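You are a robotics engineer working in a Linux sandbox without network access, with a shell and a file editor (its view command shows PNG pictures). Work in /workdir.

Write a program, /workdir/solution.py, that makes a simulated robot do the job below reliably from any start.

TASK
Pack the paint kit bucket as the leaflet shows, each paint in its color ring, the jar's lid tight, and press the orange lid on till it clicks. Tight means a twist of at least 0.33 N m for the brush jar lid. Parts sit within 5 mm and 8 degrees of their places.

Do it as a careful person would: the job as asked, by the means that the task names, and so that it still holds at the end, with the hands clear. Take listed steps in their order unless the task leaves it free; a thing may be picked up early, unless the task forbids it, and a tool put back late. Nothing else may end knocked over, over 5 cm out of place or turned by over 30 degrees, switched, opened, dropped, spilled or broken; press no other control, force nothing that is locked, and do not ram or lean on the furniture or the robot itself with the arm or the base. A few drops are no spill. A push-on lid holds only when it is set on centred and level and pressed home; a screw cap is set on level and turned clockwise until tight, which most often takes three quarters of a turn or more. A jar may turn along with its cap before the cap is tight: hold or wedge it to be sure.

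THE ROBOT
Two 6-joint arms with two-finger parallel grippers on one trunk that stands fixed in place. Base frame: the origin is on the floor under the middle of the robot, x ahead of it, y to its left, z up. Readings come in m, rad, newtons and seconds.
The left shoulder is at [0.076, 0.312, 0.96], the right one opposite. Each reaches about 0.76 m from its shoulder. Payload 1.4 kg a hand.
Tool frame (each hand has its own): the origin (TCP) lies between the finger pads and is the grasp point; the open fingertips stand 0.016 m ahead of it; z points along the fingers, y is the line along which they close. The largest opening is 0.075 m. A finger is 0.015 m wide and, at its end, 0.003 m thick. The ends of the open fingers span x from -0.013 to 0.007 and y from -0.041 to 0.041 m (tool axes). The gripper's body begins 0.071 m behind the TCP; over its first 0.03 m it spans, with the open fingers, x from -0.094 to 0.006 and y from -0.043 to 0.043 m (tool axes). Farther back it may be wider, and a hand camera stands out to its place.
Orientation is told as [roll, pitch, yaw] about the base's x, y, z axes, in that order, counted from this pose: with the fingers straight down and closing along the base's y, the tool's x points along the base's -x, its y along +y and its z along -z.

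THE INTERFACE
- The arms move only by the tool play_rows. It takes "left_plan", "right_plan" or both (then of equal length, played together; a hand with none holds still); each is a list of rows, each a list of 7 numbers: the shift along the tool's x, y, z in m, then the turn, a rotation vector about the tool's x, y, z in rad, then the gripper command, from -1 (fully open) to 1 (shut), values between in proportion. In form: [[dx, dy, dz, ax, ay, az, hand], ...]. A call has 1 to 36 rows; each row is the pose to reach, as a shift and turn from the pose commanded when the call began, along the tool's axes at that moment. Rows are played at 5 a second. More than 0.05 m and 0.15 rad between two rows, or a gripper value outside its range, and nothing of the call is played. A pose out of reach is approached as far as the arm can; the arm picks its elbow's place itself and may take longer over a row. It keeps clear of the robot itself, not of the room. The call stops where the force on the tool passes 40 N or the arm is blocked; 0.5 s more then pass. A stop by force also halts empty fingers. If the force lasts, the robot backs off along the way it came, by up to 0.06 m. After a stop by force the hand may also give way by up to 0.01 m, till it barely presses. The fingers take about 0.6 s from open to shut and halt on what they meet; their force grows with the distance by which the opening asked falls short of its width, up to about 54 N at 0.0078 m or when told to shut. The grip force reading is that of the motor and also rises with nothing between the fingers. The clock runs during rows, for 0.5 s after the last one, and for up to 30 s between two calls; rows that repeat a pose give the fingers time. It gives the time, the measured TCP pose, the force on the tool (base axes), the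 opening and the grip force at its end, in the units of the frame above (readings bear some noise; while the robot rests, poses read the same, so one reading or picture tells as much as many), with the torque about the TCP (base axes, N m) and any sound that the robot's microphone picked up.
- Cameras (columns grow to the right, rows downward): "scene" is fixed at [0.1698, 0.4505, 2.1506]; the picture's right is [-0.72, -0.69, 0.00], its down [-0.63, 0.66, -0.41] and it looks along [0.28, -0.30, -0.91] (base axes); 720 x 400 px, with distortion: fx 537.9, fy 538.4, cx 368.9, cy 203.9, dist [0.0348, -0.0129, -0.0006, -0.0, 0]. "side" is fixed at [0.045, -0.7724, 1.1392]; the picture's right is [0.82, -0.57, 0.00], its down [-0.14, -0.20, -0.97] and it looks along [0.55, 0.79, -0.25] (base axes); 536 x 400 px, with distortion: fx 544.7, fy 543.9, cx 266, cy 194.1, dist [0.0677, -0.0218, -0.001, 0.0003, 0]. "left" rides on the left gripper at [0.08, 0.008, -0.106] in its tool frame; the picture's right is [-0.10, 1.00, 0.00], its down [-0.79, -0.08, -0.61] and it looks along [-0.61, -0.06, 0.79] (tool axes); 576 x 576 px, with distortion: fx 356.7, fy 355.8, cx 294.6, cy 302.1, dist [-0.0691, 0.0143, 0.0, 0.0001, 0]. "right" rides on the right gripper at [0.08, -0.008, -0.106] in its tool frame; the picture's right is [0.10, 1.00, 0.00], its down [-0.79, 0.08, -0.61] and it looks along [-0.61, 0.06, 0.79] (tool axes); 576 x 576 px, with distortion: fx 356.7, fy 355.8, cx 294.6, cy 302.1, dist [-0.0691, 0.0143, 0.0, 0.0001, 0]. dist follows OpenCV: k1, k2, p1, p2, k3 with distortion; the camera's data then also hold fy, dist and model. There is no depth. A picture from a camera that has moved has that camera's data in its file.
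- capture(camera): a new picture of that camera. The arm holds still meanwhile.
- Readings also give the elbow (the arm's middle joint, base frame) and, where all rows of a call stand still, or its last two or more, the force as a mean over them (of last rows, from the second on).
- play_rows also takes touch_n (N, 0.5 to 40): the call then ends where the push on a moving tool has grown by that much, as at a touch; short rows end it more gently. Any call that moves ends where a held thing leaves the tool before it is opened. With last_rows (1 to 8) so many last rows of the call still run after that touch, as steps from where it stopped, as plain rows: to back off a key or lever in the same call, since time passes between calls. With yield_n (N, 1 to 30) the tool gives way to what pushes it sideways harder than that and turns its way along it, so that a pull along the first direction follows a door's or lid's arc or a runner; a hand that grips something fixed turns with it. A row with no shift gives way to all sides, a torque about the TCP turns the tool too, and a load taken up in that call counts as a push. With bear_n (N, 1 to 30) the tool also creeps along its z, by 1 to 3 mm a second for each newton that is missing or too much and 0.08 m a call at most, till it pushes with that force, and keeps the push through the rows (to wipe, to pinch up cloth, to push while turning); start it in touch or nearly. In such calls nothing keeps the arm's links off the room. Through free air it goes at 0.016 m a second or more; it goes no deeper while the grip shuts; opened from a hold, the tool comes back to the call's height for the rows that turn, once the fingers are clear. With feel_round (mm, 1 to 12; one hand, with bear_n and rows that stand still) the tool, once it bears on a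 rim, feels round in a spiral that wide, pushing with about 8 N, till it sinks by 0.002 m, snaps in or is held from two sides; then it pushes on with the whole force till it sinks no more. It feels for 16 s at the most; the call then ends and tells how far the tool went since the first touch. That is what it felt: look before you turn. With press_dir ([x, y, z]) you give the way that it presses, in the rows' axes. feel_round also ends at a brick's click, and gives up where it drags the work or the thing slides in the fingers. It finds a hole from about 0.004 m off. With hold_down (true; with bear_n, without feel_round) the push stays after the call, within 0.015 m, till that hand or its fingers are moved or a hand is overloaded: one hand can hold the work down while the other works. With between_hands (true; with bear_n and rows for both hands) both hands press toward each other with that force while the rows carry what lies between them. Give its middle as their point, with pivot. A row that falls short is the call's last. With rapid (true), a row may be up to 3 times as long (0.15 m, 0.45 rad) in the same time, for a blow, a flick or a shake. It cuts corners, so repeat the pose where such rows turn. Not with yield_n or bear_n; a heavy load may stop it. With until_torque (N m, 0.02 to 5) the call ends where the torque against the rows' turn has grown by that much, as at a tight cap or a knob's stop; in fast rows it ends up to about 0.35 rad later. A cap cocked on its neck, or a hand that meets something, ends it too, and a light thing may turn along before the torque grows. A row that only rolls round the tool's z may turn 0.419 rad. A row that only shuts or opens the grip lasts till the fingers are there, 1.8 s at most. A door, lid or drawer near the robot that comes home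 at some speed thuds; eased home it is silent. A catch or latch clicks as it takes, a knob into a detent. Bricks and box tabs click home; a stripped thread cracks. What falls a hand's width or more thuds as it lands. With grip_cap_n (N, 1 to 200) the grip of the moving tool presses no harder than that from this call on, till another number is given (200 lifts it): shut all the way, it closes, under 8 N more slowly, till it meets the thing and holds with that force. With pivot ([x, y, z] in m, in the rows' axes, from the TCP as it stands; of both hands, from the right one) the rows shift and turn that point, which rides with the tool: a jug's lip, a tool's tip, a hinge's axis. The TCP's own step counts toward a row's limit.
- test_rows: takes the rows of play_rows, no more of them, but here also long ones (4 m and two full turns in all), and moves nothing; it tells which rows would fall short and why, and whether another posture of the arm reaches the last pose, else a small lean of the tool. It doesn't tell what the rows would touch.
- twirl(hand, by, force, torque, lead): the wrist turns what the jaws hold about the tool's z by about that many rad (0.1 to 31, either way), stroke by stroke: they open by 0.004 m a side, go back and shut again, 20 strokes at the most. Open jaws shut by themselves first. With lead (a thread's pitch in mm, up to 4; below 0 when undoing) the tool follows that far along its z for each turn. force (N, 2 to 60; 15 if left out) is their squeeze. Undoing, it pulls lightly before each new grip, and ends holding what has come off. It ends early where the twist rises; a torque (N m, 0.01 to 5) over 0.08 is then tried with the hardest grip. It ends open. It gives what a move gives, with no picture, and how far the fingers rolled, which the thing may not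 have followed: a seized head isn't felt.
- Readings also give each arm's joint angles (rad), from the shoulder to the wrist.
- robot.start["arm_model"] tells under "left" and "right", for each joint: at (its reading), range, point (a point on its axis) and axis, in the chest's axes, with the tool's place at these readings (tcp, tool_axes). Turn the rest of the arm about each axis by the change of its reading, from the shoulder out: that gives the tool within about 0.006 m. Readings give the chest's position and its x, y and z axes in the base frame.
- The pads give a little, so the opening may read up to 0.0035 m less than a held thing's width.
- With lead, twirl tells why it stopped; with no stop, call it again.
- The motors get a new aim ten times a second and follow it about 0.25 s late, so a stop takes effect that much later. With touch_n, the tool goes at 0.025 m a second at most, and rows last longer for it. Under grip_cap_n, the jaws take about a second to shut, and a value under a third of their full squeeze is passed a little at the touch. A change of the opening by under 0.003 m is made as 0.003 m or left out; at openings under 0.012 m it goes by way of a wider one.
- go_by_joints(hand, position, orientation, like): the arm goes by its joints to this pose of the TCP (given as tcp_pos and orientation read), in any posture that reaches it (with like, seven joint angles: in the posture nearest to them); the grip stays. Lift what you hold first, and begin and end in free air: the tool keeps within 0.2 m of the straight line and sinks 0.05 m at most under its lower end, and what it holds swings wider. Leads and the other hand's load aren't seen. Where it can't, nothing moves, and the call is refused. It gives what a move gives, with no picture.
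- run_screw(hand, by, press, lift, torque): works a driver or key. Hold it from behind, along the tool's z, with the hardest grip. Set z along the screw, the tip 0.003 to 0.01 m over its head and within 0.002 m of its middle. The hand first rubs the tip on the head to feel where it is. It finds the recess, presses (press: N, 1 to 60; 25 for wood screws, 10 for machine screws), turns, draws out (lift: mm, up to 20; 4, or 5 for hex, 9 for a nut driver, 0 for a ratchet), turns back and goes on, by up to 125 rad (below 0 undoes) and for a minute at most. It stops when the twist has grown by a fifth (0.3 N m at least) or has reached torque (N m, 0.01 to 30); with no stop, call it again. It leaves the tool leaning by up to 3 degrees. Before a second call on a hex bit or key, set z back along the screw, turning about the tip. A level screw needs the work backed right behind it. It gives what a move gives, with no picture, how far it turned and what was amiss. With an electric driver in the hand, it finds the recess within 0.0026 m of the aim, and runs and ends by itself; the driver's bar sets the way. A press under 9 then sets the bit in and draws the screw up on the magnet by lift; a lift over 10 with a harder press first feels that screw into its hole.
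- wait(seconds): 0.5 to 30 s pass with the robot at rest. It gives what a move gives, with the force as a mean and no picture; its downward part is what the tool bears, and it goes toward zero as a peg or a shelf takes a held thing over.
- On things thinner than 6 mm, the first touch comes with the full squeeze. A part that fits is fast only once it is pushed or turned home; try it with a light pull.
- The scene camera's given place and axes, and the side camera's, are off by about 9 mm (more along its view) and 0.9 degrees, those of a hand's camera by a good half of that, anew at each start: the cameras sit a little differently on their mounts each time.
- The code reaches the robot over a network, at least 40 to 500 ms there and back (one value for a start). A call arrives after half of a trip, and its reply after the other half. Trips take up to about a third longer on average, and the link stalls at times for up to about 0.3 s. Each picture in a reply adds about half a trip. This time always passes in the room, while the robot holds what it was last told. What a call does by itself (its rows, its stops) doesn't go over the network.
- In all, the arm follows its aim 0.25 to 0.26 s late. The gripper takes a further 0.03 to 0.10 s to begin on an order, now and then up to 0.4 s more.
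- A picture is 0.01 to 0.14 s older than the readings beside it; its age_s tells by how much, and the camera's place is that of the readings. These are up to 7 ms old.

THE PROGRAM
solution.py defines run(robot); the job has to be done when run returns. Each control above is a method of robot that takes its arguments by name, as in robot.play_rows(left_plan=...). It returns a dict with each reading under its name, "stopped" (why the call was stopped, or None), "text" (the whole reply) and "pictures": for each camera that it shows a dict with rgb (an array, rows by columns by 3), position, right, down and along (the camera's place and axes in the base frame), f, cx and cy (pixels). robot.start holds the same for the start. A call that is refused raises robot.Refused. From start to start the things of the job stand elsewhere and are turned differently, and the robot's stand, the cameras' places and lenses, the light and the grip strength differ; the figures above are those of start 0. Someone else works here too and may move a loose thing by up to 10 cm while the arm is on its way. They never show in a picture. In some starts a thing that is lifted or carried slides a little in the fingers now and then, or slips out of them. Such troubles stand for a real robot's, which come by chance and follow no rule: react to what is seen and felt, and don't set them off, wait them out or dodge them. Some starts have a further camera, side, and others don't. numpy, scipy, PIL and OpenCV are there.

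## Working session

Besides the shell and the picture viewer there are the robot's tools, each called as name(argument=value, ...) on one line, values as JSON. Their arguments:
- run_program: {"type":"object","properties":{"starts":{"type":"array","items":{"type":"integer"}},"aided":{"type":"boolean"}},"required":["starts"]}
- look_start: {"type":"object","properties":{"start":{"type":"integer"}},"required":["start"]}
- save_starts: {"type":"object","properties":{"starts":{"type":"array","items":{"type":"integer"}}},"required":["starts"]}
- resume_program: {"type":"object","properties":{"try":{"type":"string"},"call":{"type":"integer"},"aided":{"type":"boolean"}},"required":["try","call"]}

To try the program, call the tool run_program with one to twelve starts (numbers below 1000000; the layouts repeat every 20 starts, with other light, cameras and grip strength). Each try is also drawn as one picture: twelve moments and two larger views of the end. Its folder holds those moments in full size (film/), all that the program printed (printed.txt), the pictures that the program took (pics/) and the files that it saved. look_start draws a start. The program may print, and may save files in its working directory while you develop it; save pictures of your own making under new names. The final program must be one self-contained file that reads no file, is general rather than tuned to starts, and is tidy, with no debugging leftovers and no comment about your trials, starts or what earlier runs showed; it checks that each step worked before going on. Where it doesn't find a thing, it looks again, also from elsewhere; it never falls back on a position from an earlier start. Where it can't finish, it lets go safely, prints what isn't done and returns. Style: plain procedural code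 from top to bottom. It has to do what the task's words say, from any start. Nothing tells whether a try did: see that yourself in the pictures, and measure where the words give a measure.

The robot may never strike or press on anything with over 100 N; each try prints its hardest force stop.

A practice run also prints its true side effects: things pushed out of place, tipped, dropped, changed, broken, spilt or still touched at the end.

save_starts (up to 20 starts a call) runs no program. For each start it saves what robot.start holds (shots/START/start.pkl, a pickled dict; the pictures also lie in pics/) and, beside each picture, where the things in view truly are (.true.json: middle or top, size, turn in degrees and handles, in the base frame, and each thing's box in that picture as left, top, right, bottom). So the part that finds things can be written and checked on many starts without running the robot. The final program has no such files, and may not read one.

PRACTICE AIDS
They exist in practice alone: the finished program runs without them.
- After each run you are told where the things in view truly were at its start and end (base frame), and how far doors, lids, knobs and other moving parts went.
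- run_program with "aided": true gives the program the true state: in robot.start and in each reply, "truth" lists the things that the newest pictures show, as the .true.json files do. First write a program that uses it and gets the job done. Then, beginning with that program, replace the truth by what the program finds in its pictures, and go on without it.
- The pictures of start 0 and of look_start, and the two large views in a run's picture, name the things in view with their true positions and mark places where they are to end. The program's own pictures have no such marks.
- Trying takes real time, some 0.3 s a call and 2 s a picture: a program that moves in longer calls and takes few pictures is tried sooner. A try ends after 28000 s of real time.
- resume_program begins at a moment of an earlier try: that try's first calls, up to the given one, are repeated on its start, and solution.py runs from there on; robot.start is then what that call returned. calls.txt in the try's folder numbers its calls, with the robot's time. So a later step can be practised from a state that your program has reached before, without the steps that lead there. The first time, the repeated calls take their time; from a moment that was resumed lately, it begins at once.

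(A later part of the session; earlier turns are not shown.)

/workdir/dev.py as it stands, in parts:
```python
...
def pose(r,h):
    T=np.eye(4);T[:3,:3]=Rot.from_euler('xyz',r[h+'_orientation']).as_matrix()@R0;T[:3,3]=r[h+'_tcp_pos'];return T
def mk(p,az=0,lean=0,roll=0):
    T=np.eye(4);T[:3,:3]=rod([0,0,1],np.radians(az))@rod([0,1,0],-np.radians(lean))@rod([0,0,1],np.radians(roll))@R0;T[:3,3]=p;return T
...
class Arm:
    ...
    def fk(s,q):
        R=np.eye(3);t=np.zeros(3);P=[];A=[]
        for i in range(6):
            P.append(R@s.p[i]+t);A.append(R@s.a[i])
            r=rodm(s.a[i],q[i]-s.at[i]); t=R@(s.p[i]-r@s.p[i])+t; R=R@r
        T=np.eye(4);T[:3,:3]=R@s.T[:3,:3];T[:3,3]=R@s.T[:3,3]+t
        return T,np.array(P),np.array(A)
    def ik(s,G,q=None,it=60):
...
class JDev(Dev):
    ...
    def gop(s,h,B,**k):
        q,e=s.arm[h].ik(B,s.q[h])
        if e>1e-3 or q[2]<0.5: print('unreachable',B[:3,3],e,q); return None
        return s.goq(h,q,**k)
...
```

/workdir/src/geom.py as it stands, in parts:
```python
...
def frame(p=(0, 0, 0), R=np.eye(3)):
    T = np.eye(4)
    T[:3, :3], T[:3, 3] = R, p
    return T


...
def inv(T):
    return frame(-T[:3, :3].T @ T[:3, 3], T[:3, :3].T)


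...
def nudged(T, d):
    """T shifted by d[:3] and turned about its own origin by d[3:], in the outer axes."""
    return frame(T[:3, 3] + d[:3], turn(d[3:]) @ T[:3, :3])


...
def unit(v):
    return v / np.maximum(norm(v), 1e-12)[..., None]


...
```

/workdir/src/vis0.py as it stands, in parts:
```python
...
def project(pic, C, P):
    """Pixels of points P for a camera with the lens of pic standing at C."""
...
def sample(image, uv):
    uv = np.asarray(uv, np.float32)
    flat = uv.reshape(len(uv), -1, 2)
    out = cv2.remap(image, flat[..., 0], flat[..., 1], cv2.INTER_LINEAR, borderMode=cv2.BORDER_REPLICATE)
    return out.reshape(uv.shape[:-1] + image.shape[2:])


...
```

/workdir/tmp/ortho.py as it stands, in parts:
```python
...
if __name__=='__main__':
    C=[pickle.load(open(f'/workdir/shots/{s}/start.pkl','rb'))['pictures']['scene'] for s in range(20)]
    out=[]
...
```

View /workdir/start0/pics/000_scene.png

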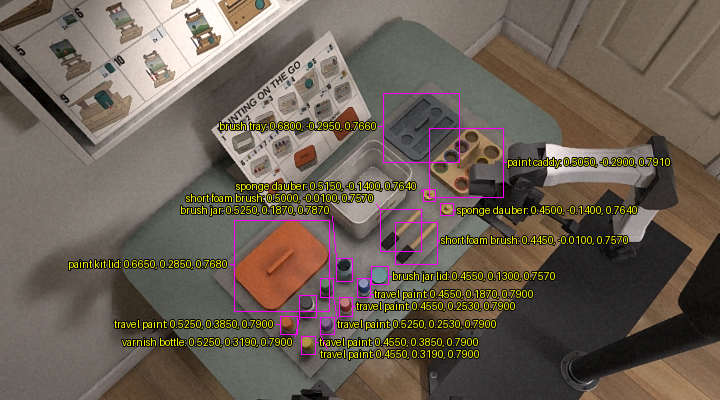

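View /workdir/start0/pics/000_side.png

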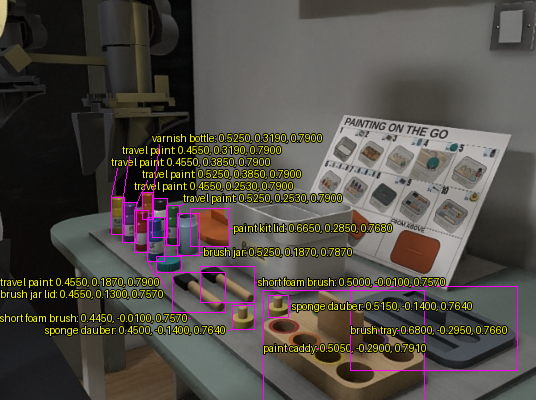

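View /workdir/start0/pics/000_right.png

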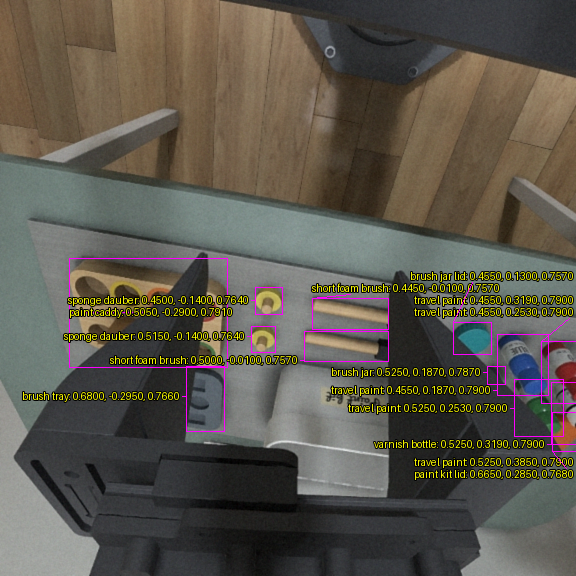

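View /workdir/start0/pics/000_left.png

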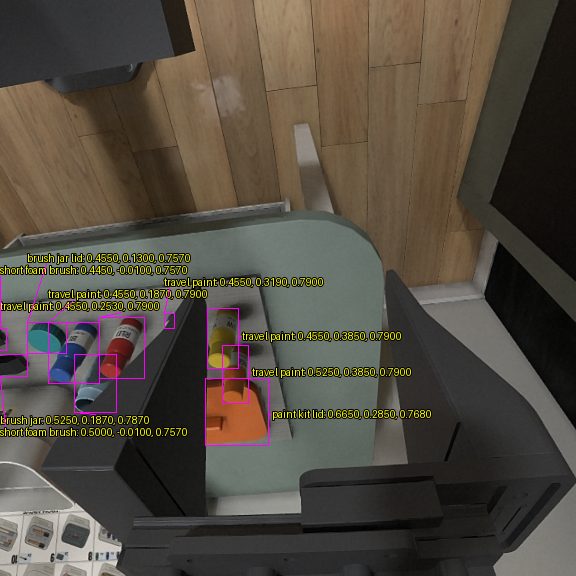

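```bash
cd /workdir; cat tmp/kfit.py; cat tmp/kin.py; cat solution.py; ls pics shots/0 shots/0/pics; cat shots/0/pics/*scene.true.json | head -c 2500
```

```text
import sys,pickle; sys.path.insert(0,'/workdir/src'); sys.path.insert(0,'/workdir')
from geom import *
import dev
from scipy.optimize import least_squares
np.set_printoptions(precision=1,suppress=True,linewidth=200)
st=pickle.load(open('runs/005_start12/log.pkl','rb'))['start']; K=pickle.load(open('tmp/kerr.pkl','rb'))
def mount(h):
    s=1 if h=='left' else -1
    r=np.array([-0.0975*s,0.9952,0]);a=np.array([-0.6100,-0.0598*s,0.7902]); return frame([0.0797,0.0078*s,-0.107],Rotation.from_matrix(np.c_[r,np.cross(a,r),a]).as_matrix())
def grav(A,q):
    T,P,Ax=A.fk(q)
    pts=[(1,(P[1]+P[2])/2,1.4),(2,(P[2]+P[3])/2,1.0),(3,P[4],0.45),(4,P[5],0.35),(5,apply(T,[-0.04,0,-0.09]),0.65)]
    return np.array([sum(np.cross(p-P[j],[0,0,-9.81*m])@Ax[j] for k,p,m in pts if k>=j) for j in range(6)])
for h in('right','left'):
    A=dev.Arm(h,st); M=mount(h); D=[k for k in K if k['h']==h and k['good']>0.55*k['n'] and k['good']>350]
    for k in D: k['q']=A.ik(k['Cr']@inv(M),k['q'])[0]; k['g']=grav(A,k['q']); k['s']=np.tanh((k['qc']-k['q'])/0.006)
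    for name,mask in [('offs',[1,0,0,0,1]),('grav',[1,1,0,0,1]),('grav+back',[1,1,1,0,1]),('all',[1,1,1,1,1])]:
        def res(x,raw=False):
            x=x.reshape(5,6)*np.array(mask)[:,None]; R=[]
            for k in D:
                C=nudged(A.fk(k['q']+x[0]+x[1]*k['g']+x[2]*k['s'])[0],x[3])@nudged(M,x[4])
                R.append(gap(C@inv(M),k['C']@inv(M))/np.r_[[0.0005]*3,[0.002]*3])
            return np.array(R) if raw else np.r_[np.ravel(R),(x/np.array([[.05]*6,[.02]*6,[.01]*6,[.005]*3+[.01]*3,[.004]*3+[.007]*3])).ravel()]
        s=least_squares(res,np.zeros(30),x_scale=0.01,loss='soft_l1'); R=res(s.x,True)*np.r_[[0.5]*3,[2]*3]
        print(h,name,len(D),'rms mm/mrad',R.std(0)); 
        if name in('grav+back','all'): print(s.x.reshape(5,6)*1000)
    print('grav',np.mean([k['g'] for k in D],0),np.std([k['g'] for k in D],0))
import pickle,numpy as np
from scipy.spatial.transform import Rotation as Rot
np.set_printoptions(precision=4,suppress=True,linewidth=200)
R0=np.diag([-1.,1,-1])
st=pickle.load(open('/workdir/shots/0/start.pkl','rb'))
J=[0,1,3,4,5,6]
def rod(a,t):
    K=np.array([[0,-a[2],a[1]],[a[2],0,-a[0]],[-a[1],a[0],0]]);return np.eye(3)+np.sin(t)*K+(1-np.cos(t))*K@K
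class Arm:
    def __init__(s,h,st=st):
        m=st['arm_model'][h]; c=np.array(st['chest position'])
        s.at=np.array(m['at'])[J]; s.rng=np.array(m['range'])[J]; s.p=np.array(m['point'])[J]+c; s.a=np.array(m['axis'])[J]; s.a/=np.linalg.norm(s.a,axis=1)[:,None]
        s.T=np.eye(4); s.T[:3,:3]=Rot.from_matrix(np.array(m['tool_axes']).T).as_matrix(); s.T[:3,3]=np.array(m['tcp'])+c
    def fk(s,q):
        R=np.eye(3);t=np.zeros(3);P=[];A=[]
        for i in range(6):
            P.append(R@s.p[i]+t);A.append(R@s.a[i])
            r=rod(s.a[i],q[i]-s.at[i]); t=R@(s.p[i]-r@s.p[i])+t; R=R@r
        T=np.eye(4);T[:3,:3]=R@s.T[:3,:3];T[:3,3]=R@s.T[:3,3]+t
        return T,np.array(P),np.array(A)
    def ik(s,G,q=None,it=60):
        q=s.at.copy() if q is None else q.copy()
        for _ in range(it):
            T,P,A=s.fk(q); e=np.r_[G[:3,3]-T[:3,3],0.2*Rot.from_matrix(G[:3,:3]@T[:3,:3].T).as_rotvec()]
            if np.abs(e).max()<1e-5: break
            Jm=np.r_[np.cross(A,T[:3,3]-P).T,0.2*A.T]
            d=Jm.T@np.linalg.solve(Jm@Jm.T+1e-4*np.eye(6),e); d*=min(1,0.4/np.abs(d).max())
            q=np.clip(q+d,s.rng[:,0],s.rng[:,1]); q[2]=max(q[2],0.26)
        return q,np.linalg.norm(e)
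def mk(p,R):
    T=np.eye(4);T[:3,:3]=R;T[:3,3]=p;return T
if __name__=='__main__':
    a=Arm('right')
    print(a.fk(np.array([0.469, 0.82, 0.475, 1.381, 1.712, 0.45]))[0])
    T,P,A=a.fk(np.array([0,0,np.pi/2,np.pi/2,np.pi/2,0]));print(T,P,A)
    for q3 in np.arange(0,0.7,0.1):
        T,P,A=a.fk(np.array([0,0,q3,np.pi/2,np.pi/2,0]));print(q3,np.linalg.norm(P[3]-P[1]))
    # least forward lean that reaches
    for yaw in (0,np.pi/2,-np.pi/2):
      print('yaw',yaw)
      for z in (0.77,0.83,0.88,0.96):
        row=[]
        for x,y in [(0.505,-0.29),(0.68,-0.295),(0.45,-0.14),(0.5,-0.02),(0.62,-0.07),(0.62,0),(0.66,0),(0.70,0),(0.70,0.07),(0.455,0.13),(0.525,0.187)]:
            az=np.arctan2(y+0.3,x-0.06); res=None
            for lean in range(0,90,3):
                R=rod([0,0,1],az)@rod([0,1,0],-np.radians(lean))@rod([0,0,1],yaw)@R0
                q,e=a.ik(mk([x,y,z],R))
                if e<1e-3 and q[2]>0.45: res=lean;break
            row.append(res)
        print(z,row)
import sys; sys.path.insert(0,'/workdir')
from dev import *
def run(robot):
    d=JDev(robot)
    for h,s in(('right',-1),('left',1)):
        d.gop(h,mk([0.5,0.3*s,1.1],0,80),quiet=True)
        for g in (-1,0,1):
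            d.goq(h,d.q[h],g=g,hold=5,quiet=True); d.cap(h)
    # look at the right gripper from the left camera
    d.gop('right',mk([0.42,-0.06,0.98],0,0,0),g=-1,quiet=True,hold=3)
    d.gop('left',mk([0.42,0.14,1.04],-90,45,0),g=-1,quiet=True,hold=3); d.cap('left')
    for roll in(60,100,-40):
        d.gop('right',mk([0.38,-0.08,0.98],0,0,roll),quiet=True,hold=3); d.cap('left')
    d.gop('left',mk([0.35,0.3,1.0],0,0,0),quiet=True)
    d.gop('left',mk([0.42,0.26,0.87],0,30,0),quiet=True,hold=3); d.cap('left')
    d.gop('left',mk([0.42,0.16,0.86],0,30,0),quiet=True,hold=3); d.cap('left')
    d.gop('left',mk([0.35,0.3,1.0],0,0,0),quiet=True)
    h='right'
    d.gop(h,mk([0.59,-0.115,0.93],0,38),g=0,quiet=True,hold=3); d.cap(h)
    d.gop(h,mk([0.62,-0.115,0.862],0,38),quiet=True,hold=3); d.cap(h)
    d.goq(h,d.q[h],g=1,hold=5); d.cap(h)
    r=d.gop(h,mk([0.60,-0.115,0.92],0,38),hold=3); d.show(h,r); d.cap(h); d.cap('side')
    r=d.gop(h,mk([0.62,-0.2,0.93],0,38),hold=3); d.cap('side')
    r=d.gop(h,mk([0.68,-0.15,0.89],10,48),hold=3); d.cap('side')
    r=d.gop(h,mk([0.68,-0.15,0.855],10,48),hold=3); d.cap('side')
    d.goq(h,d.q[h],g=0,hold=5)
    d.gop(h,mk([0.62,-0.16,0.93],10,48),hold=3); d.cap('scene')
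    d.save()
pics:

shots/0:
pics
start.pkl

shots/0/pics:
000_left.json
000_left.png
000_left.true.json
000_right.json
000_right.png
000_right.true.json
000_scene.json
000_scene.png
000_scene.true.json
000_side.json
000_side.png
000_side.true.json
{"time_s": 0.0, "things": [{"name": "paint caddy", "centre": [0.505, -0.29, 0.791], "size": [0.192, 0.132, 0.084], "yaw": -90.0, "tilt": 0, "foot_top_z": [0.749, 0.833], "box": [429, 128, 503, 197]}, {"name": "travel paint", "centre": [0.455, 0.253, 0.79], "size": [0.03, 0.03, 0.082], "yaw": -16.0, "tilt": 0, "foot_top_z": [0.749, 0.831], "box": [339, 297, 352, 316]}, {"name": "travel paint", "centre": [0.525, 0.385, 0.79], "size": [0.03, 0.03, 0.082], "yaw": 95.0, "tilt": 0, "foot_top_z": [0.749, 0.831], "box": [280, 316, 297, 334]}, {"name": "travel paint", "centre": [0.455, 0.385, 0.79], "size": [0.03, 0.03, 0.082], "yaw": -90.0, "tilt": 0, "foot_top_z": [0.749, 0.831], "box": [301, 336, 315, 354]}, {"name": "travel paint", "centre": [0.525, 0.253, 0.79], "size": [0.03, 0.03, 0.082], "yaw": 169.0, "tilt": 0, "foot_top_z": [0.749, 0.831], "box": [320, 278, 333, 297]}, {"name": "travel paint", "centre": [0.455, 0.187, 0.79], "size": [0.03, 0.03, 0.082], "yaw": 21.0, "tilt": 0, "foot_top_z": [0.749, 0.831], "box": [357, 278, 370, 297]}, {"name": "travel paint", "centre": [0.455, 0.319, 0.79], "size": [0.03, 0.03, 0.082], "yaw": -53.0, "tilt": 0, "foot_top_z": [0.749, 0.831], "box": [320, 317, 334, 334]}, {"name": "varnish bottle", "centre": [0.525, 0.319, 0.79], "size": [0.036, 0.036, 0.082], "yaw": -10.0, "tilt": 0, "foot_top_z": [0.749, 0.831], "box": [299, 295, 316, 317]}, {"name": "brush jar", "centre": [0.525, 0.187, 0.787], "size": [0.042, 0.042, 0.076], "yaw": -90.0, "tilt": 0, "foot_top_z": [0.749, 0.825], "box": [336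, 258, 352, 281]}, {"name": "brush tray", "centre": [0.68, -0.295, 0.766], "size": [0.209, 0.149, 0.034], "yaw": -90.0, "tilt": 0, "foot_top_z": [0.749, 0.783], "box": [383, 93, 459, 162]}, {"name": "short foam brush", "centre": [0.445, -0.01, 0.757], "size": [0.15, 0.026, 0.016], "yaw": -90.0, "tilt": 0, "foot_top_z": [0.749, 0.765], "box": [395, 222, 437, 264]}, {"name": "sponge dauber", "centre": [0.45, -0.14, 0.764], "size": [0.032, 0.032, 0.03], "yaw": -90.0, "tilt": 0, "foot_top_z": [0.749, 0.778], "box": [440, 203, 453, 215]}, {"name": "short foam brush", "centre": [0.5, -0.01, 0.757], "size": [0.15, 0.026, 0.016], "yaw": -90.0, "tilt": 0, "foot_top_z": [0.749, 0.765], "box": [380, 209, 421, 251]}, {"name": "sponge dauber", "centre": [0.515, -0.14, 0.764], "size": [0.032, 0.032, 0.03], "yaw": -90.0, "tilt": 0, "foot_top_z": [0.749, 0.778], "box": [423, 189, 435, 201]}, {"name": "brush jar lid", "centre": [0.455, 0.13, 0.757], "s
```

```bash
cd /workdir; cat > tmp/t.py <<'E'
import pickle,cv2,numpy as np
L=pickle.load(open('runs/006_start12/log.pkl','rb'))['log']
ims=[]
for i in (0,2):
    im=L[i]['pic']['rgb'][220:560]; im=(255*(im/255.)**0.55).astype('u1')
    im=cv2.resize(im,None,fx=2,fy=2,interpolation=cv2.INTER_CUBIC); ims.append(im)
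cv2.imwrite('tmp/a.png',np.vstack(ims)[...,::-1])
print([(l['cam'],l['read']['right_opening']) for l in L])
ims=[cv2.resize((255*(L[i]['pic']['rgb']/255.)**0.6).astype('u1'),None,fx=1,fy=1) for i in (6,7,8,9)]
cv2.imwrite('tmp/b.png',np.vstack([np.hstack(ims[:2]),np.hstack(ims[2:])])[...,::-1])
print(L[0]['pic'].keys())
E
python3 tmp/t.py
```

```text
[('right', 0.0749), ('right', 0.0379), ('right', 0.0), ('left', 0.0), ('left', 0.0), ('left', 0.0), ('left', 0.0), ('left', 0.0), ('left', 0.0), ('left', 0.0), ('left', 0.0), ('left', 0.0), ('right', 0.0379), ('right', 0.0379), ('right', 0.0026), ('right', 0.0026), ('side', 0.0026), ('side', 0.0026), ('side', 0.0026), ('side', 0.0026), ('scene', 0.0377)]
dict_keys(['position', 'right', 'down', 'along', 'f', 'cx', 'cy', 'fy', 'dist', 'model', 'age_s', 'rgb'])
```

View /workdir/tmp/a.png

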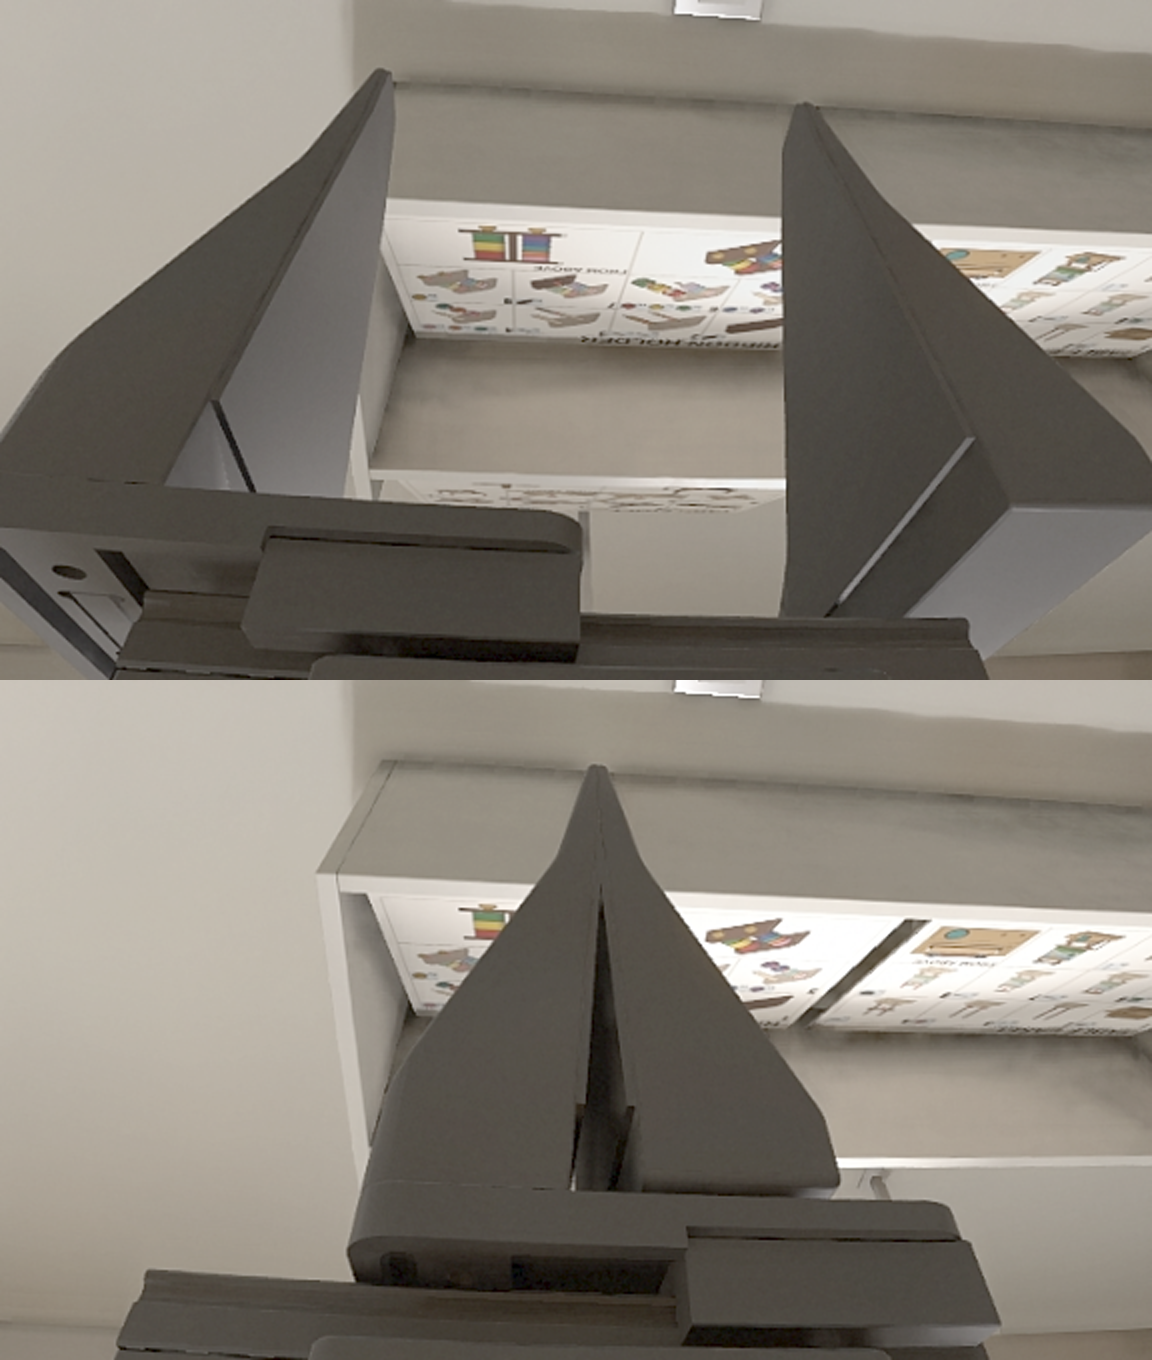

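View /workdir/tmp/b.png

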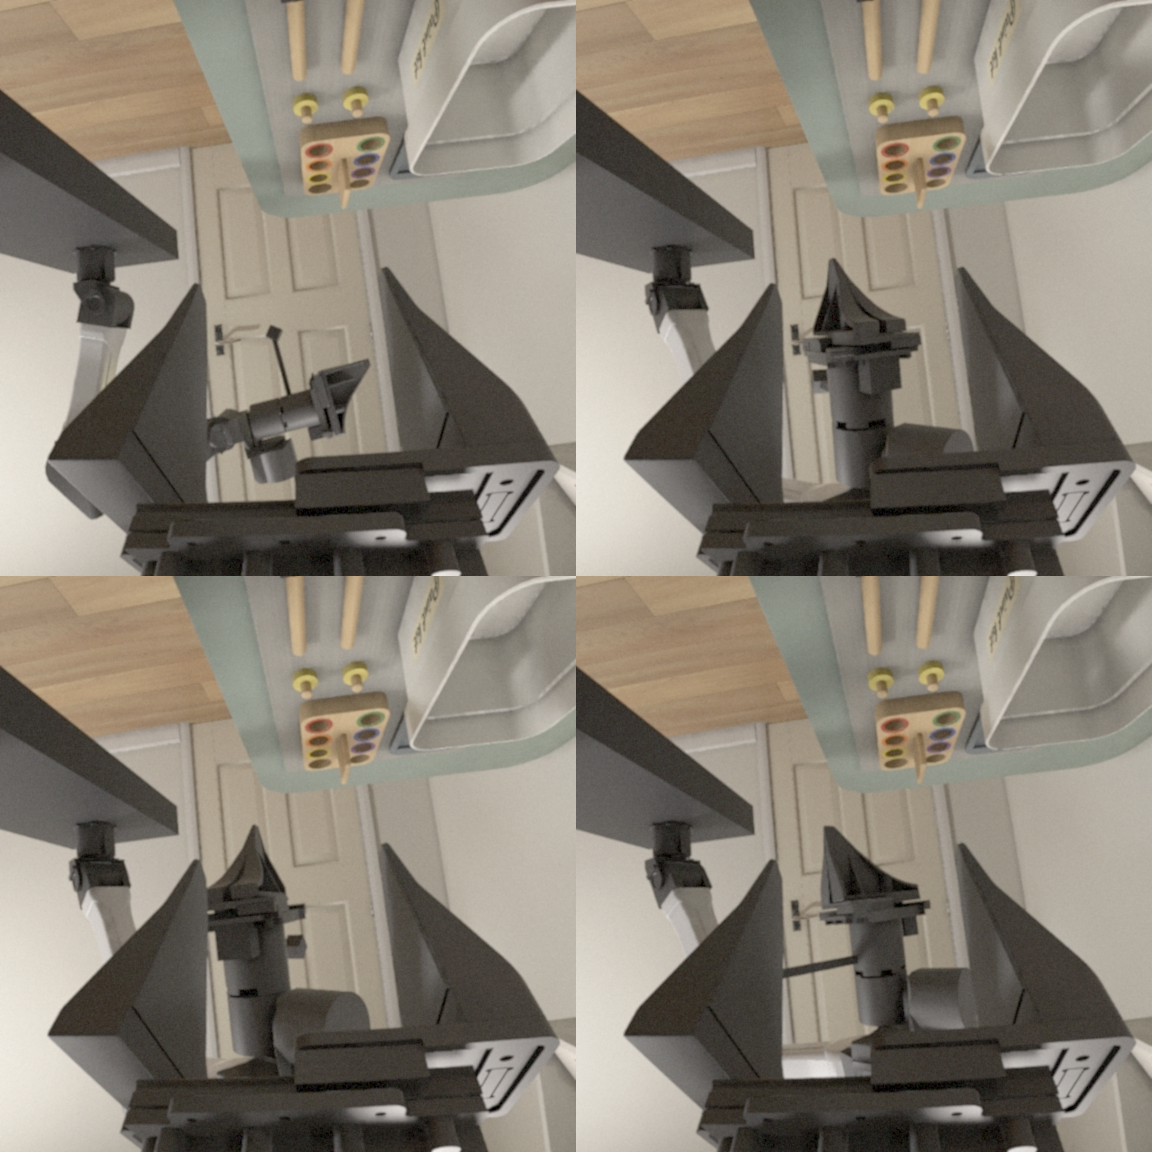

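```bash
cd /workdir; cat > tmp/fba.py <<'E'
import sys,pickle; sys.path.insert(0,'/workdir/src'); sys.path.insert(0,'/workdir')
from vis0 import *
from scipy.optimize import least_squares
from scipy.sparse import lil_matrix
np.set_printoptions(precision=1,suppress=True,linewidth=200)
def mount(h):
    s=1 if h=='left' else -1
    r=np.array([-0.0975*s,0.9952,0]);a=np.array([-0.6100,-0.0598*s,0.7902]); return frame([0.0797,0.0078*s,-0.107],Rotation.from_matrix(np.c_[r,np.cross(a,r),a]).as_matrix())
# chain: far inner edge up to tip, over the tip, down the outer edge
V0=np.array([(-45,1.5,-29),(-20,0.5,-1),(-4.5,0,16),(5.7,0,16),(7,2,14),(4,8.5,-7.5),(5.5,24.5,-49.5)])/1000.
CNT=[10,8,4,1,8,16]
def pts(V,op):
    P=[];D=[];S=[]
    for s in(1,-1):
        W=V.copy();W[:,1]=s*(W[:,1]+op/2)
        for i,m in enumerate(CNT):
            if op<0.03 and i<3: continue
            t=(np.arange(m)+0.5)/m*0.9+0.05
            P.append(W[i]+t[:,None]*(W[i+1]-W[i]));D.append(np.tile(s*(W[i+1]-W[i]),(m,1)))
    return np.concatenate(P),np.concatenate(D)
def geo(pic,M,V,op):
    P,D=pts(V,op);uv=project(pic,M,P);a=unit(project(pic,M,P+1e-3*D)-uv);return uv,np.c_[a[:,1],-a[:,0]]
data=[]
for s in range(20):
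    st=pickle.load(open(f'shots/{s}/start.pkl','rb'))
    for h in('left','right'): data.append(dict(key=(s,h),pic=st['pictures'][h],op=st[h+'_opening']))
L=pickle.load(open('runs/006_start12/log.pkl','rb'))['log']
for i,op in zip(range(6),[.0749,.0379,0]*2): data.append(dict(key=(12,L[i]['cam']),pic=L[i]['pic'],op=op))
keys=sorted({d['key'] for d in data}); X6={k:np.zeros(6) for k in keys}
for d in data:
    d['g']=np.log(cv2.GaussianBlur(d['pic']['rgb'].astype('f4').mean(-1),(0,0),0.7)+10); d['lin']=cv2.GaussianBlur(d['pic']['rgb'].astype('f4').mean(-1),(0,0),0.7)
for d in data[:40]:
    M=mount(d['key'][1]);P,D=pts(V0,d['op']);uv,n=geo(d['pic'],M,V0,d['op'])
    g=np.arange(-16,16.1,1.5)/1000;G=np.stack(np.meshgrid(g,g,g),-1).reshape(-1,3)
    U=project(d['pic'],M,P[None]-G[:,None])
    sc=np.clip(sample(d['g'],U+3*n)-sample(d['g'],U-3*n),-0.2,0.5).mean(1)
    X6[d['key']][:3]=G[sc.argmax()]
V=V0.copy()
for it,reach in enumerate((8,5,3,3,2)):
    for d in data:
        uv,n=geo(d['pic'],nudged(mount(d['key'][1]),X6[d['key']]),V,d['op'])
        s=np.arange(-reach-1,reach+1.1,0.5);f=sample(d['lin'],uv[:,None]+s[None,:,None]*n[:,None]);g=f[:,2:]-f[:,:-2]
        i=np.clip(g.argmax(1),1,g.shape[1]-2);k=np.arange(len(uv));a,b,c=g[k,i-1],g[k,i],g[k,i+1]
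        off=s[1:-1][i]+0.5*np.clip(0.5*(a-c)/np.minimum(a-2*b+c,-1e-6),-.5,.5)
        d['tg']=uv+off[:,None]*n;d['n']=n;d['w']=np.clip((b-3)/8,0,1);d['off']=off
    def res(x):
        V=x[:21].reshape(7,3);R=[]
        for d in data:
            j=keys.index(d['key']);uv=project(d['pic'],nudged(mount(d['key'][1]),x[21+6*j:27+6*j]),pts(V,d['op'])[0])
            r=((uv-d['tg'])*d['n']).sum(1)*d['w']/0.5; R.append(r/np.sqrt(1+r*r/4)**0.8)
        pr=(V-V0)/0.004; pr[2:4,1]*=20; 
        return np.r_[np.concatenate(R),pr.ravel()*3,(x[21:].reshape(-1,6)/([.004]*3+[.006]*3)).ravel()*3]
    x=least_squares(res,np.r_[V.ravel(),np.concatenate([X6[k] for k in keys])],x_scale=0.001,max_nfev=6).x
    V=x[:21].reshape(7,3)
    for j,k in enumerate(keys): X6[k]=x[21+6*j:27+6*j]
    print(it,np.median(np.concatenate([abs(d['off']) for d in data])).round(3)); 
print(V*1000)
A=np.array([X6[k] for k in keys])*1000
for j in(0,1): print(A[j::2].mean(0),A[j::2].std(0))
print(X6[(12,'left')]*1000,X6[(12,'right')]*1000)
print(np.array([np.mean([d['off'][i] for d in data if len(d['off'])==94 and d['w'][i]>.5 and abs(d['off'][i])<1.5]) for i in range(94)]))
print([round(float(np.mean((abs(d['off'])<1)*(d['w']>.3))),2) for d in data])
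pickle.dump((V,X6),open('tmp/fing.pkl','wb'))
ims=[]
for d in (data[0],data[7],data[41],data[42]):
    im=cv2.resize(d['pic']['rgb'][200:500],None,fx=1.5,fy=1.5)
    for u in geo(d['pic'],nudged(mount(d['key'][1]),X6[d['key']]),V,d['op'])[0]: cv2.circle(im,tuple(int(v) for v in (u-[0,200])*1.5+.5),1,(0,255,0),-1)
    ims.append(im)
cv2.imwrite('tmp/a.png',np.vstack([np.hstack(ims[:2]),np.hstack(ims[2:])])[...,::-1])
E
time python3 tmp/fba.py
```

```text
0 1.377
1 0.204
2 0.168
3 0.158
4 0.157
[[-42.5   1.3 -31.1]
 [-16.5  -0.2  -0.9]
 [ -4.2  -0.1  13.4]
 [  5.8  -0.   13.7]
 [  7.3   2.2  13.3]
 [  8.    6.6 -15. ]
 [  8.7  20.8 -50.9]]
[ 0.1  0.7  0.5 -0.4  0.2 -0.5] [5.7 2.9 4.  3.2 2.4 2.9]
[-0.8  1.6  0.3  2.6 -0.2 -1.9] [5.  3.4 6.5 5.6 2.4 2.8]
[ 6.   2.2 -0.8 -2.5  1.6  2.4] [-5.4 -0.2  8.9 -1.6  0.2  3.2]
[ 0.   0.1  0.   0.   0.   0.   0.1  0.1  0.  -0.   0.  -0.  -0.  -0.   0.  -0.  -0.   0.  -0.  -0.1 -0.  -0.1 -0.2  0.   0.1  0.1  0.   0.1  0.   0.1  0.1  0.   0.  -0.  -0.   0.   0.   0.1  0.
  0.1  0.   0.1  0.1  0.1  0.  -0.1 -0.  -0.1 -0.1 -0.1 -0.  -0.  -0.  -0.1 -0.1 -0.1 -0.1  0.  -0.   0.1  0.1  0.   0.   0.   0.   0.   0.   0.1  0.1 -0.  -0.1  0.  -0.  -0.  -0.   0.   0.  -0.
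  0.1  0.1  0.   0.1  0.1  0.1  0.   0.1  0.   0.1  0.   0.1  0.   0.1  0.   0. ]
[0.9, 0.87, 0.86, 0.83, 0.5, 0.86, 0.91, 0.9, 0.95, 0.87, 0.84, 0.95, 0.86, 0.93, 0.86, 0.87, 0.85, 0.8, 0.87, 0.93, 0.93, 0.84, 0.86, 0.88, 0.8, 0.93, 0.86, 0.86, 0.86, 0.87, 0.95, 0.89, 0.82, 0.84, 0.8, 0.97, 0.9, 0.91, 0.87, 0.93, 0.95, 0.69, 0.46, 0.78, 0.64, 0.44]
real	1m52.071s
user	1m58.776s
sys	0m0.464s
```

View /workdir/tmp/a.png

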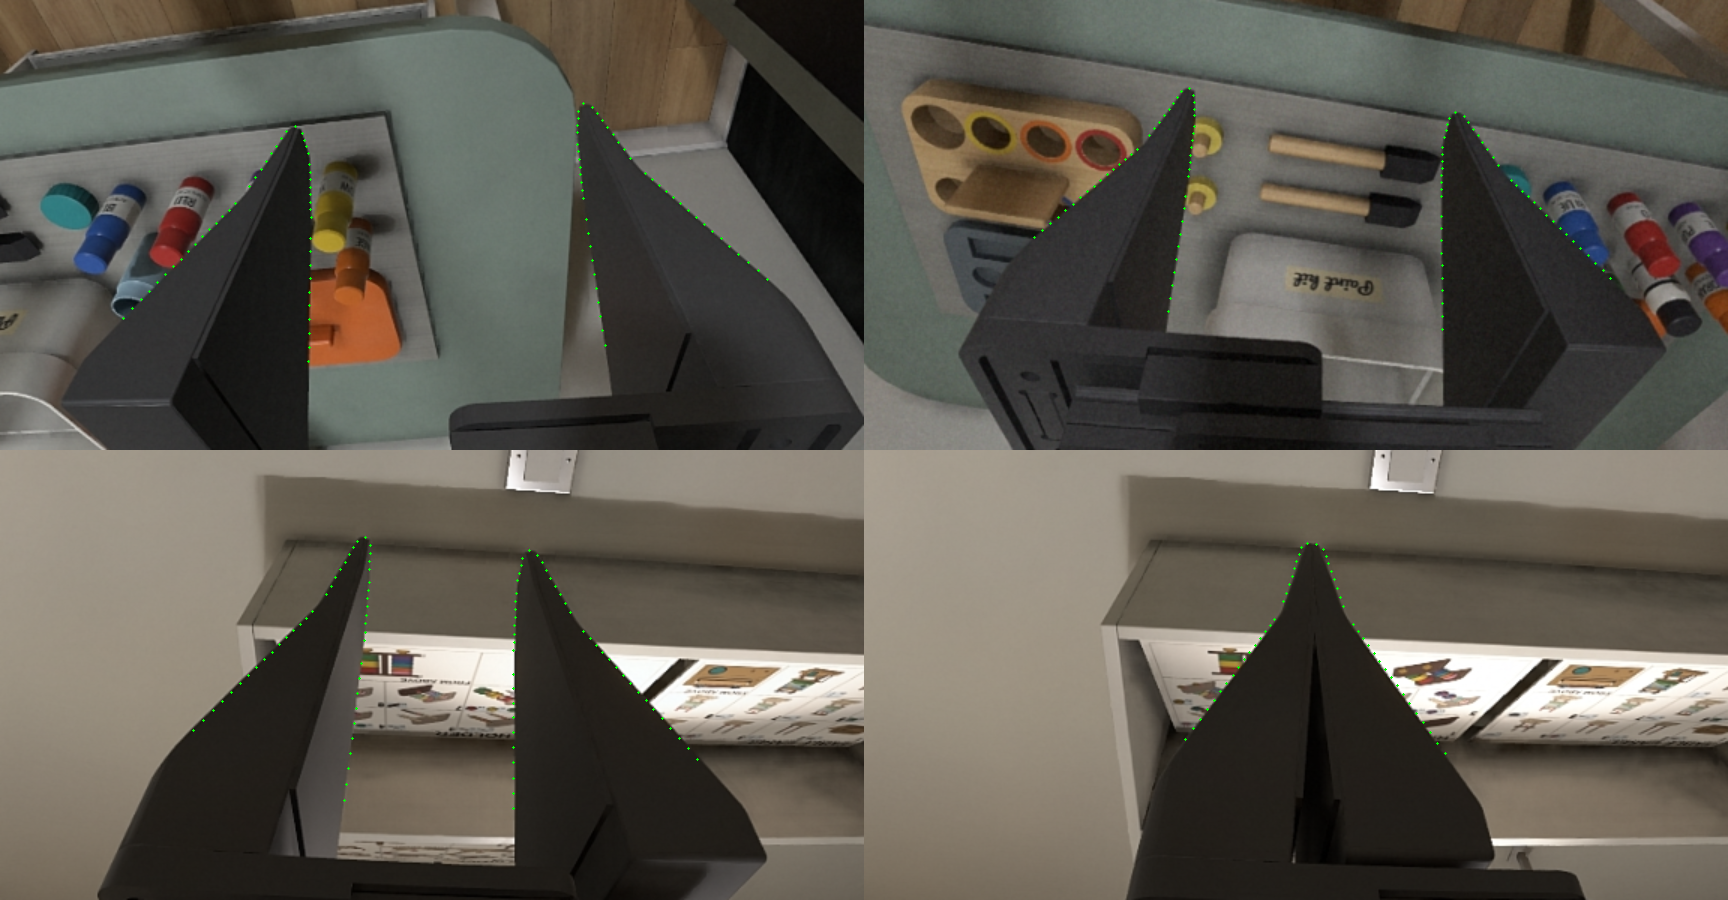

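```bash
cd /workdir
python3 - <<'E'
import pickle,numpy as np
st=pickle.load(open('/workdir/shots/0/start.pkl','rb'))
print(st.keys())
for k,v in st['arm_model']['right'].items(): print(k,v)
L=pickle.load(open('/workdir/runs/005_start12/log.pkl','rb'))
print(L['moves'][3]['text'])
E
mkdir -p src/old; cp src/vis0.py src/shapes0.py src/geom.py src/old/
cat > tmp/exp_ctl.py <<'E'
import sys; sys.path.insert(0,'/workdir')
from dev import *
D=np.array([.007,.0225,.019,.017,.015,.016])
def run(robot):
    d=JDev(robot); rng=np.random.default_rng(0); out=[]
    h='right'; a=d.arm[h]; side=np.zeros(6)
    def meas(): return a.ik(pose(d.last,h),d.q[h])[0]
    def to(qt,n,hold):
        nonlocal side
        qm=meas(); dq=qt-qm; new=np.where(abs(dq)>0.0005,np.sign(dq),side)
        c0=d.q[h]+(new-side)*D; R=[]; qs=[(d.q[h]+c0)/2,c0]+[c0+dq*(abs(dq)>0.0005)*np.sin(np.pi/2*(i+1)/n) for i in range(n)]
        for q in qs+[qs[-1]]*hold:
            M=np.linalg.inv(d.cmd[h])@a.fk(q)[0]; R.append([*M[:3,3],*Rot.from_matrix(M[:3,:3]).as_rotvec(),-1])
        d.last=robot.play_rows(right_plan=R); d.q[h]=qs[-1]; d.cmd[h]=a.fk(qs[-1])[0]
        q1=meas(); out.append(dict(q0=qm,qt=qt,q1=q1,s0=side,s1=new,qc=qs[-1],n=n,hold=hold,err=(a.fk(q1)[0]-a.fk(qt)[0])[:3,3])); side=new
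    for P in (mk([0.42,-0.3,0.95],0,10),mk([0.48,-0.1,0.98],25,25,30)):
        d.gop(h,P,quiet=True,hold=2); qc=d.q[h].copy(); side=np.sign(qc-meas())
        to(qc,2,2)
        for i in range(24):
            G=P.copy(); G[:3,3]+=rng.normal(0,0.002,3)
            if i%4==3: G[2,3]-=0.04
            qt=a.ik(G,qc)[0]
            to(qt,5 if i%4 in(3,0) else 1,(0,2)[i//4%2])
    pickle.dump(out,open('log.pkl','wb'))
E
cp tmp/exp_ctl.py solution.py
```

```text
dict_keys(['stopped', 'text', 'time_s', 'left_tcp_pos', 'left_orientation', 'left_ft_force', 'left_torque', 'left_opening', 'left_finger_force', 'left_joint angles', 'left_elbow', 'right_tcp_pos', 'right_orientation', 'right_ft_force', 'right_torque', 'right_opening', 'right_finger_force', 'right_joint angles', 'right_elbow', 'chest position', 'chest axes', 'pictures', 'arm_model'])
at [0.69272, 0.1316, 0.0, 1.56312, 1.44007, 1.57429, 0.6826]
range [[-2.58309, 3.01942], [-1.53589, 2.05949], [0.0, 0.0], [0.03491, 3.05433], [-1.53589, 1.53589], [0.03491, 3.10669], [-2.05949, 2.05949]]
point [[0.06, -0.3, -0.0409], [0.0754, -0.2872, 0.0], [0.0754, -0.2872, 0.0], [0.102, -0.2651, 0.2617], [0.2948, -0.1051, 0.291], [0.3256, -0.0795, 0.2172], [0.2955, -0.1047, 0.1817]]
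axis [[0.0, 0.0, 1.0], [-0.6387, 0.7695, 0.0], [0.0, 0.0, 0.0], [-0.6387, 0.7695, 0.0], [-0.6387, 0.7695, 0.0], [-0.7695, -0.6387, -0.0067], [0.0074, 0.0016, -1.0]]
slides [False, False, False, False, False, False, False]
tcp [0.2525, -0.1049, 0.0503]
tool_axes [[-0.9999, -0.0101, -0.0074], [-0.0102, 0.9999, 0.0016], [0.0074, 0.0016, -1.0]]
time_s: 6.4
left_tcp_pos: [0.2474, 0.4845, 1.0077]
left_orientation: [0.009, 0.002, 0.007]
left_ft_force: [0.1, -0.2, 0.4]
left_torque: [0.0, 0.0, 0.0]
left_opening: 0.0749
left_finger_force: 0.0
left_joint angles: [-0.67, 0.091, 0.0, 1.621, 1.426, 1.58, -0.661]
left_elbow: [0.094, 0.327, 1.2229]
right_tcp_pos: [0.3768, -0.2809, 0.947]
right_orientation: [-0.084, 0.094, -0.044]
right_ft_force: [-0.7, -0.1, 1.0]
right_torque: [-0.01, -0.02, 0.03]
right_opening: 0.0749
right_finger_force: 0.0
right_joint angles: [0.08, 0.445, 0.0, 1.431, 1.368, 1.642, 0.124]
right_elbow: [0.193, -0.2891, 1.1979]
right joints allow a turn about the tool's z of: [1.92, -2.269]
chest position: [-0.0001, 0.0002, 0.9599]
chest axes: [[1.0, 0.0, 0.0], [0.0, 1.0, 0.0], [0.0, 0.0, 1.0]]
```

run_program(starts=[1,2], aided=true)

```text
start 1: the program ran to its end; ended at 113 s after 52 calls; force stops 0; side effects: none; picture: runs/007_start1/film.png
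truly, at the start (base frame, m): paint caddy middle [0.505, -0.29, 0.791], turned -90.0 degrees; travel paint middle [0.455, 0.253, 0.79], turned -16.0 degrees; travel paint middle [0.525, 0.385, 0.79], turned 95.0 degrees; travel paint middle [0.455, 0.385, 0.79], turned -90.0 degrees; travel paint middle [0.525, 0.253, 0.79], turned 169.0 degrees; travel paint middle [0.455, 0.187, 0.79], turned 21.0 degrees; travel paint middle [0.455, 0.319, 0.79], turned -53.0 degrees; varnish bottle middle [0.525, 0.319, 0.79], turned -10.0 degrees; brush jar middle [0.525, 0.187, 0.787], turned -90.0 degrees; brush tray middle [0.68, -0.295, 0.766], turned -90.0 degrees; short foam brush middle [0.445, -0.01, 0.757], turned -90.0 degrees; sponge dauber middle [0.45, -0.14, 0.764], turned -90.0 degrees; short foam brush middle [0.5, -0.01, 0.757], turned -90.0 degrees; sponge dauber middle [0.515, -0.14, 0.764], turned -90.0 degrees; brush jar lid middle [0.455, 0.13, 0.757], turned -90.0 degrees; paint kit lid middle [0.665, 0.285, 0.768], turned -90.0 degrees
truly, at the end (base frame, m): paint caddy middle [0.505, -0.29, 0.791], turned -90.0 degrees; travel paint middle [0.455, 0.253, 0.79], turned -16.0 degrees; travel paint middle [0.525, 0.385, 0.79], turned 95.0 degrees; travel paint middle [0.455, 0.385, 0.79], turned -90.0 degrees; travel paint middle [0.525, 0.253, 0.79], turned 169.0 degrees; travel paint middle [0.455, 0.187, 0.79], turned 21.0 degrees; travel paint middle [0.455, 0.319, 0.79], turned -53.0 degrees; varnish bottle middle [0.525, 0.319, 0.79], turned -10.0 degrees; brush jar middle [0.525, 0.187, 0.787], turned -90.0 degrees; brush tray middle [0.68, -0.295, 0.766], turned -90.0 degrees; short foam brush middle [0.445, -0.01, 0.757], turned -90.0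 degrees; sponge dauber middle [0.45, -0.14, 0.764], turned -90.0 degrees; short foam brush middle [0.5, -0.01, 0.757], turned -90.0 degrees; sponge dauber middle [0.515, -0.14, 0.764], turned -90.0 degrees; brush jar lid middle [0.455, 0.13, 0.757], turned -90.0 degrees; paint kit lid middle [0.665, 0.285, 0.768], turned -90.0 degrees

start 2: the program ran to its end; ended at 97 s after 52 calls; force stops 0; side effects: none; picture: runs/007_start2/film.png
truly, at the start (base frame, m): paint caddy middle [0.505, -0.29, 0.791], turned -90.0 degrees; travel paint middle [0.455, 0.253, 0.79], turned -16.0 degrees; travel paint middle [0.525, 0.385, 0.79], turned 95.0 degrees; travel paint middle [0.455, 0.385, 0.79], turned -90.0 degrees; travel paint middle [0.525, 0.253, 0.79], turned 169.0 degrees; travel paint middle [0.455, 0.187, 0.79], turned 21.0 degrees; travel paint middle [0.455, 0.319, 0.79], turned -53.0 degrees; varnish bottle middle [0.525, 0.319, 0.79], turned -10.0 degrees; brush jar middle [0.525, 0.187, 0.787], turned -90.0 degrees; brush tray middle [0.68, -0.295, 0.766], turned -90.0 degrees; short foam brush middle [0.445, -0.01, 0.757], turned -90.0 degrees; sponge dauber middle [0.45, -0.14, 0.764], turned -90.0 degrees; short foam brush middle [0.5, -0.01, 0.757], turned -90.0 degrees; sponge dauber middle [0.515, -0.14, 0.764], turned -90.0 degrees; brush jar lid middle [0.455, 0.13, 0.757], turned -90.0 degrees; paint kit lid middle [0.665, 0.285, 0.768], turned -90.0 degrees
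truly, at the end (base frame, m): paint caddy middle [0.505, -0.29, 0.791], turned -90.0 degrees; travel paint middle [0.455, 0.253, 0.79], turned -16.0 degrees; travel paint middle [0.525, 0.385, 0.79], turned 95.0 degrees; travel paint middle [0.455, 0.385, 0.79], turned -90.0 degrees; travel paint middle [0.525, 0.253, 0.79], turned 169.0 degrees; travel paint middle [0.455, 0.187, 0.79], turned 21.0 degrees; travel paint middle [0.455, 0.319, 0.79], turned -53.0 degrees; varnish bottle middle [0.525, 0.319, 0.79], turned -10.0 degrees; brush jar middle [0.525, 0.187, 0.787], turned -90.0 degrees; brush tray middle [0.68, -0.295, 0.766], turned -90.0 degrees; short foam brush middle [0.445, -0.01, 0.757], turned -90.0 degrees; sponge dauber middle [0.45, -0.14, 0.764], turned -90.0 degrees; short foam brush middle [0.5, -0.01, 0.757], turned -90.0 degrees; sponge dauber middle [0.515, -0.14, 0.764], turned -90.0 degrees; brush jar lid middle [0.455, 0.13, 0.757], turned -90.0 degrees; paint kit lid middle [0.665, 0.285, 0.768], turned -90.0 degrees
```

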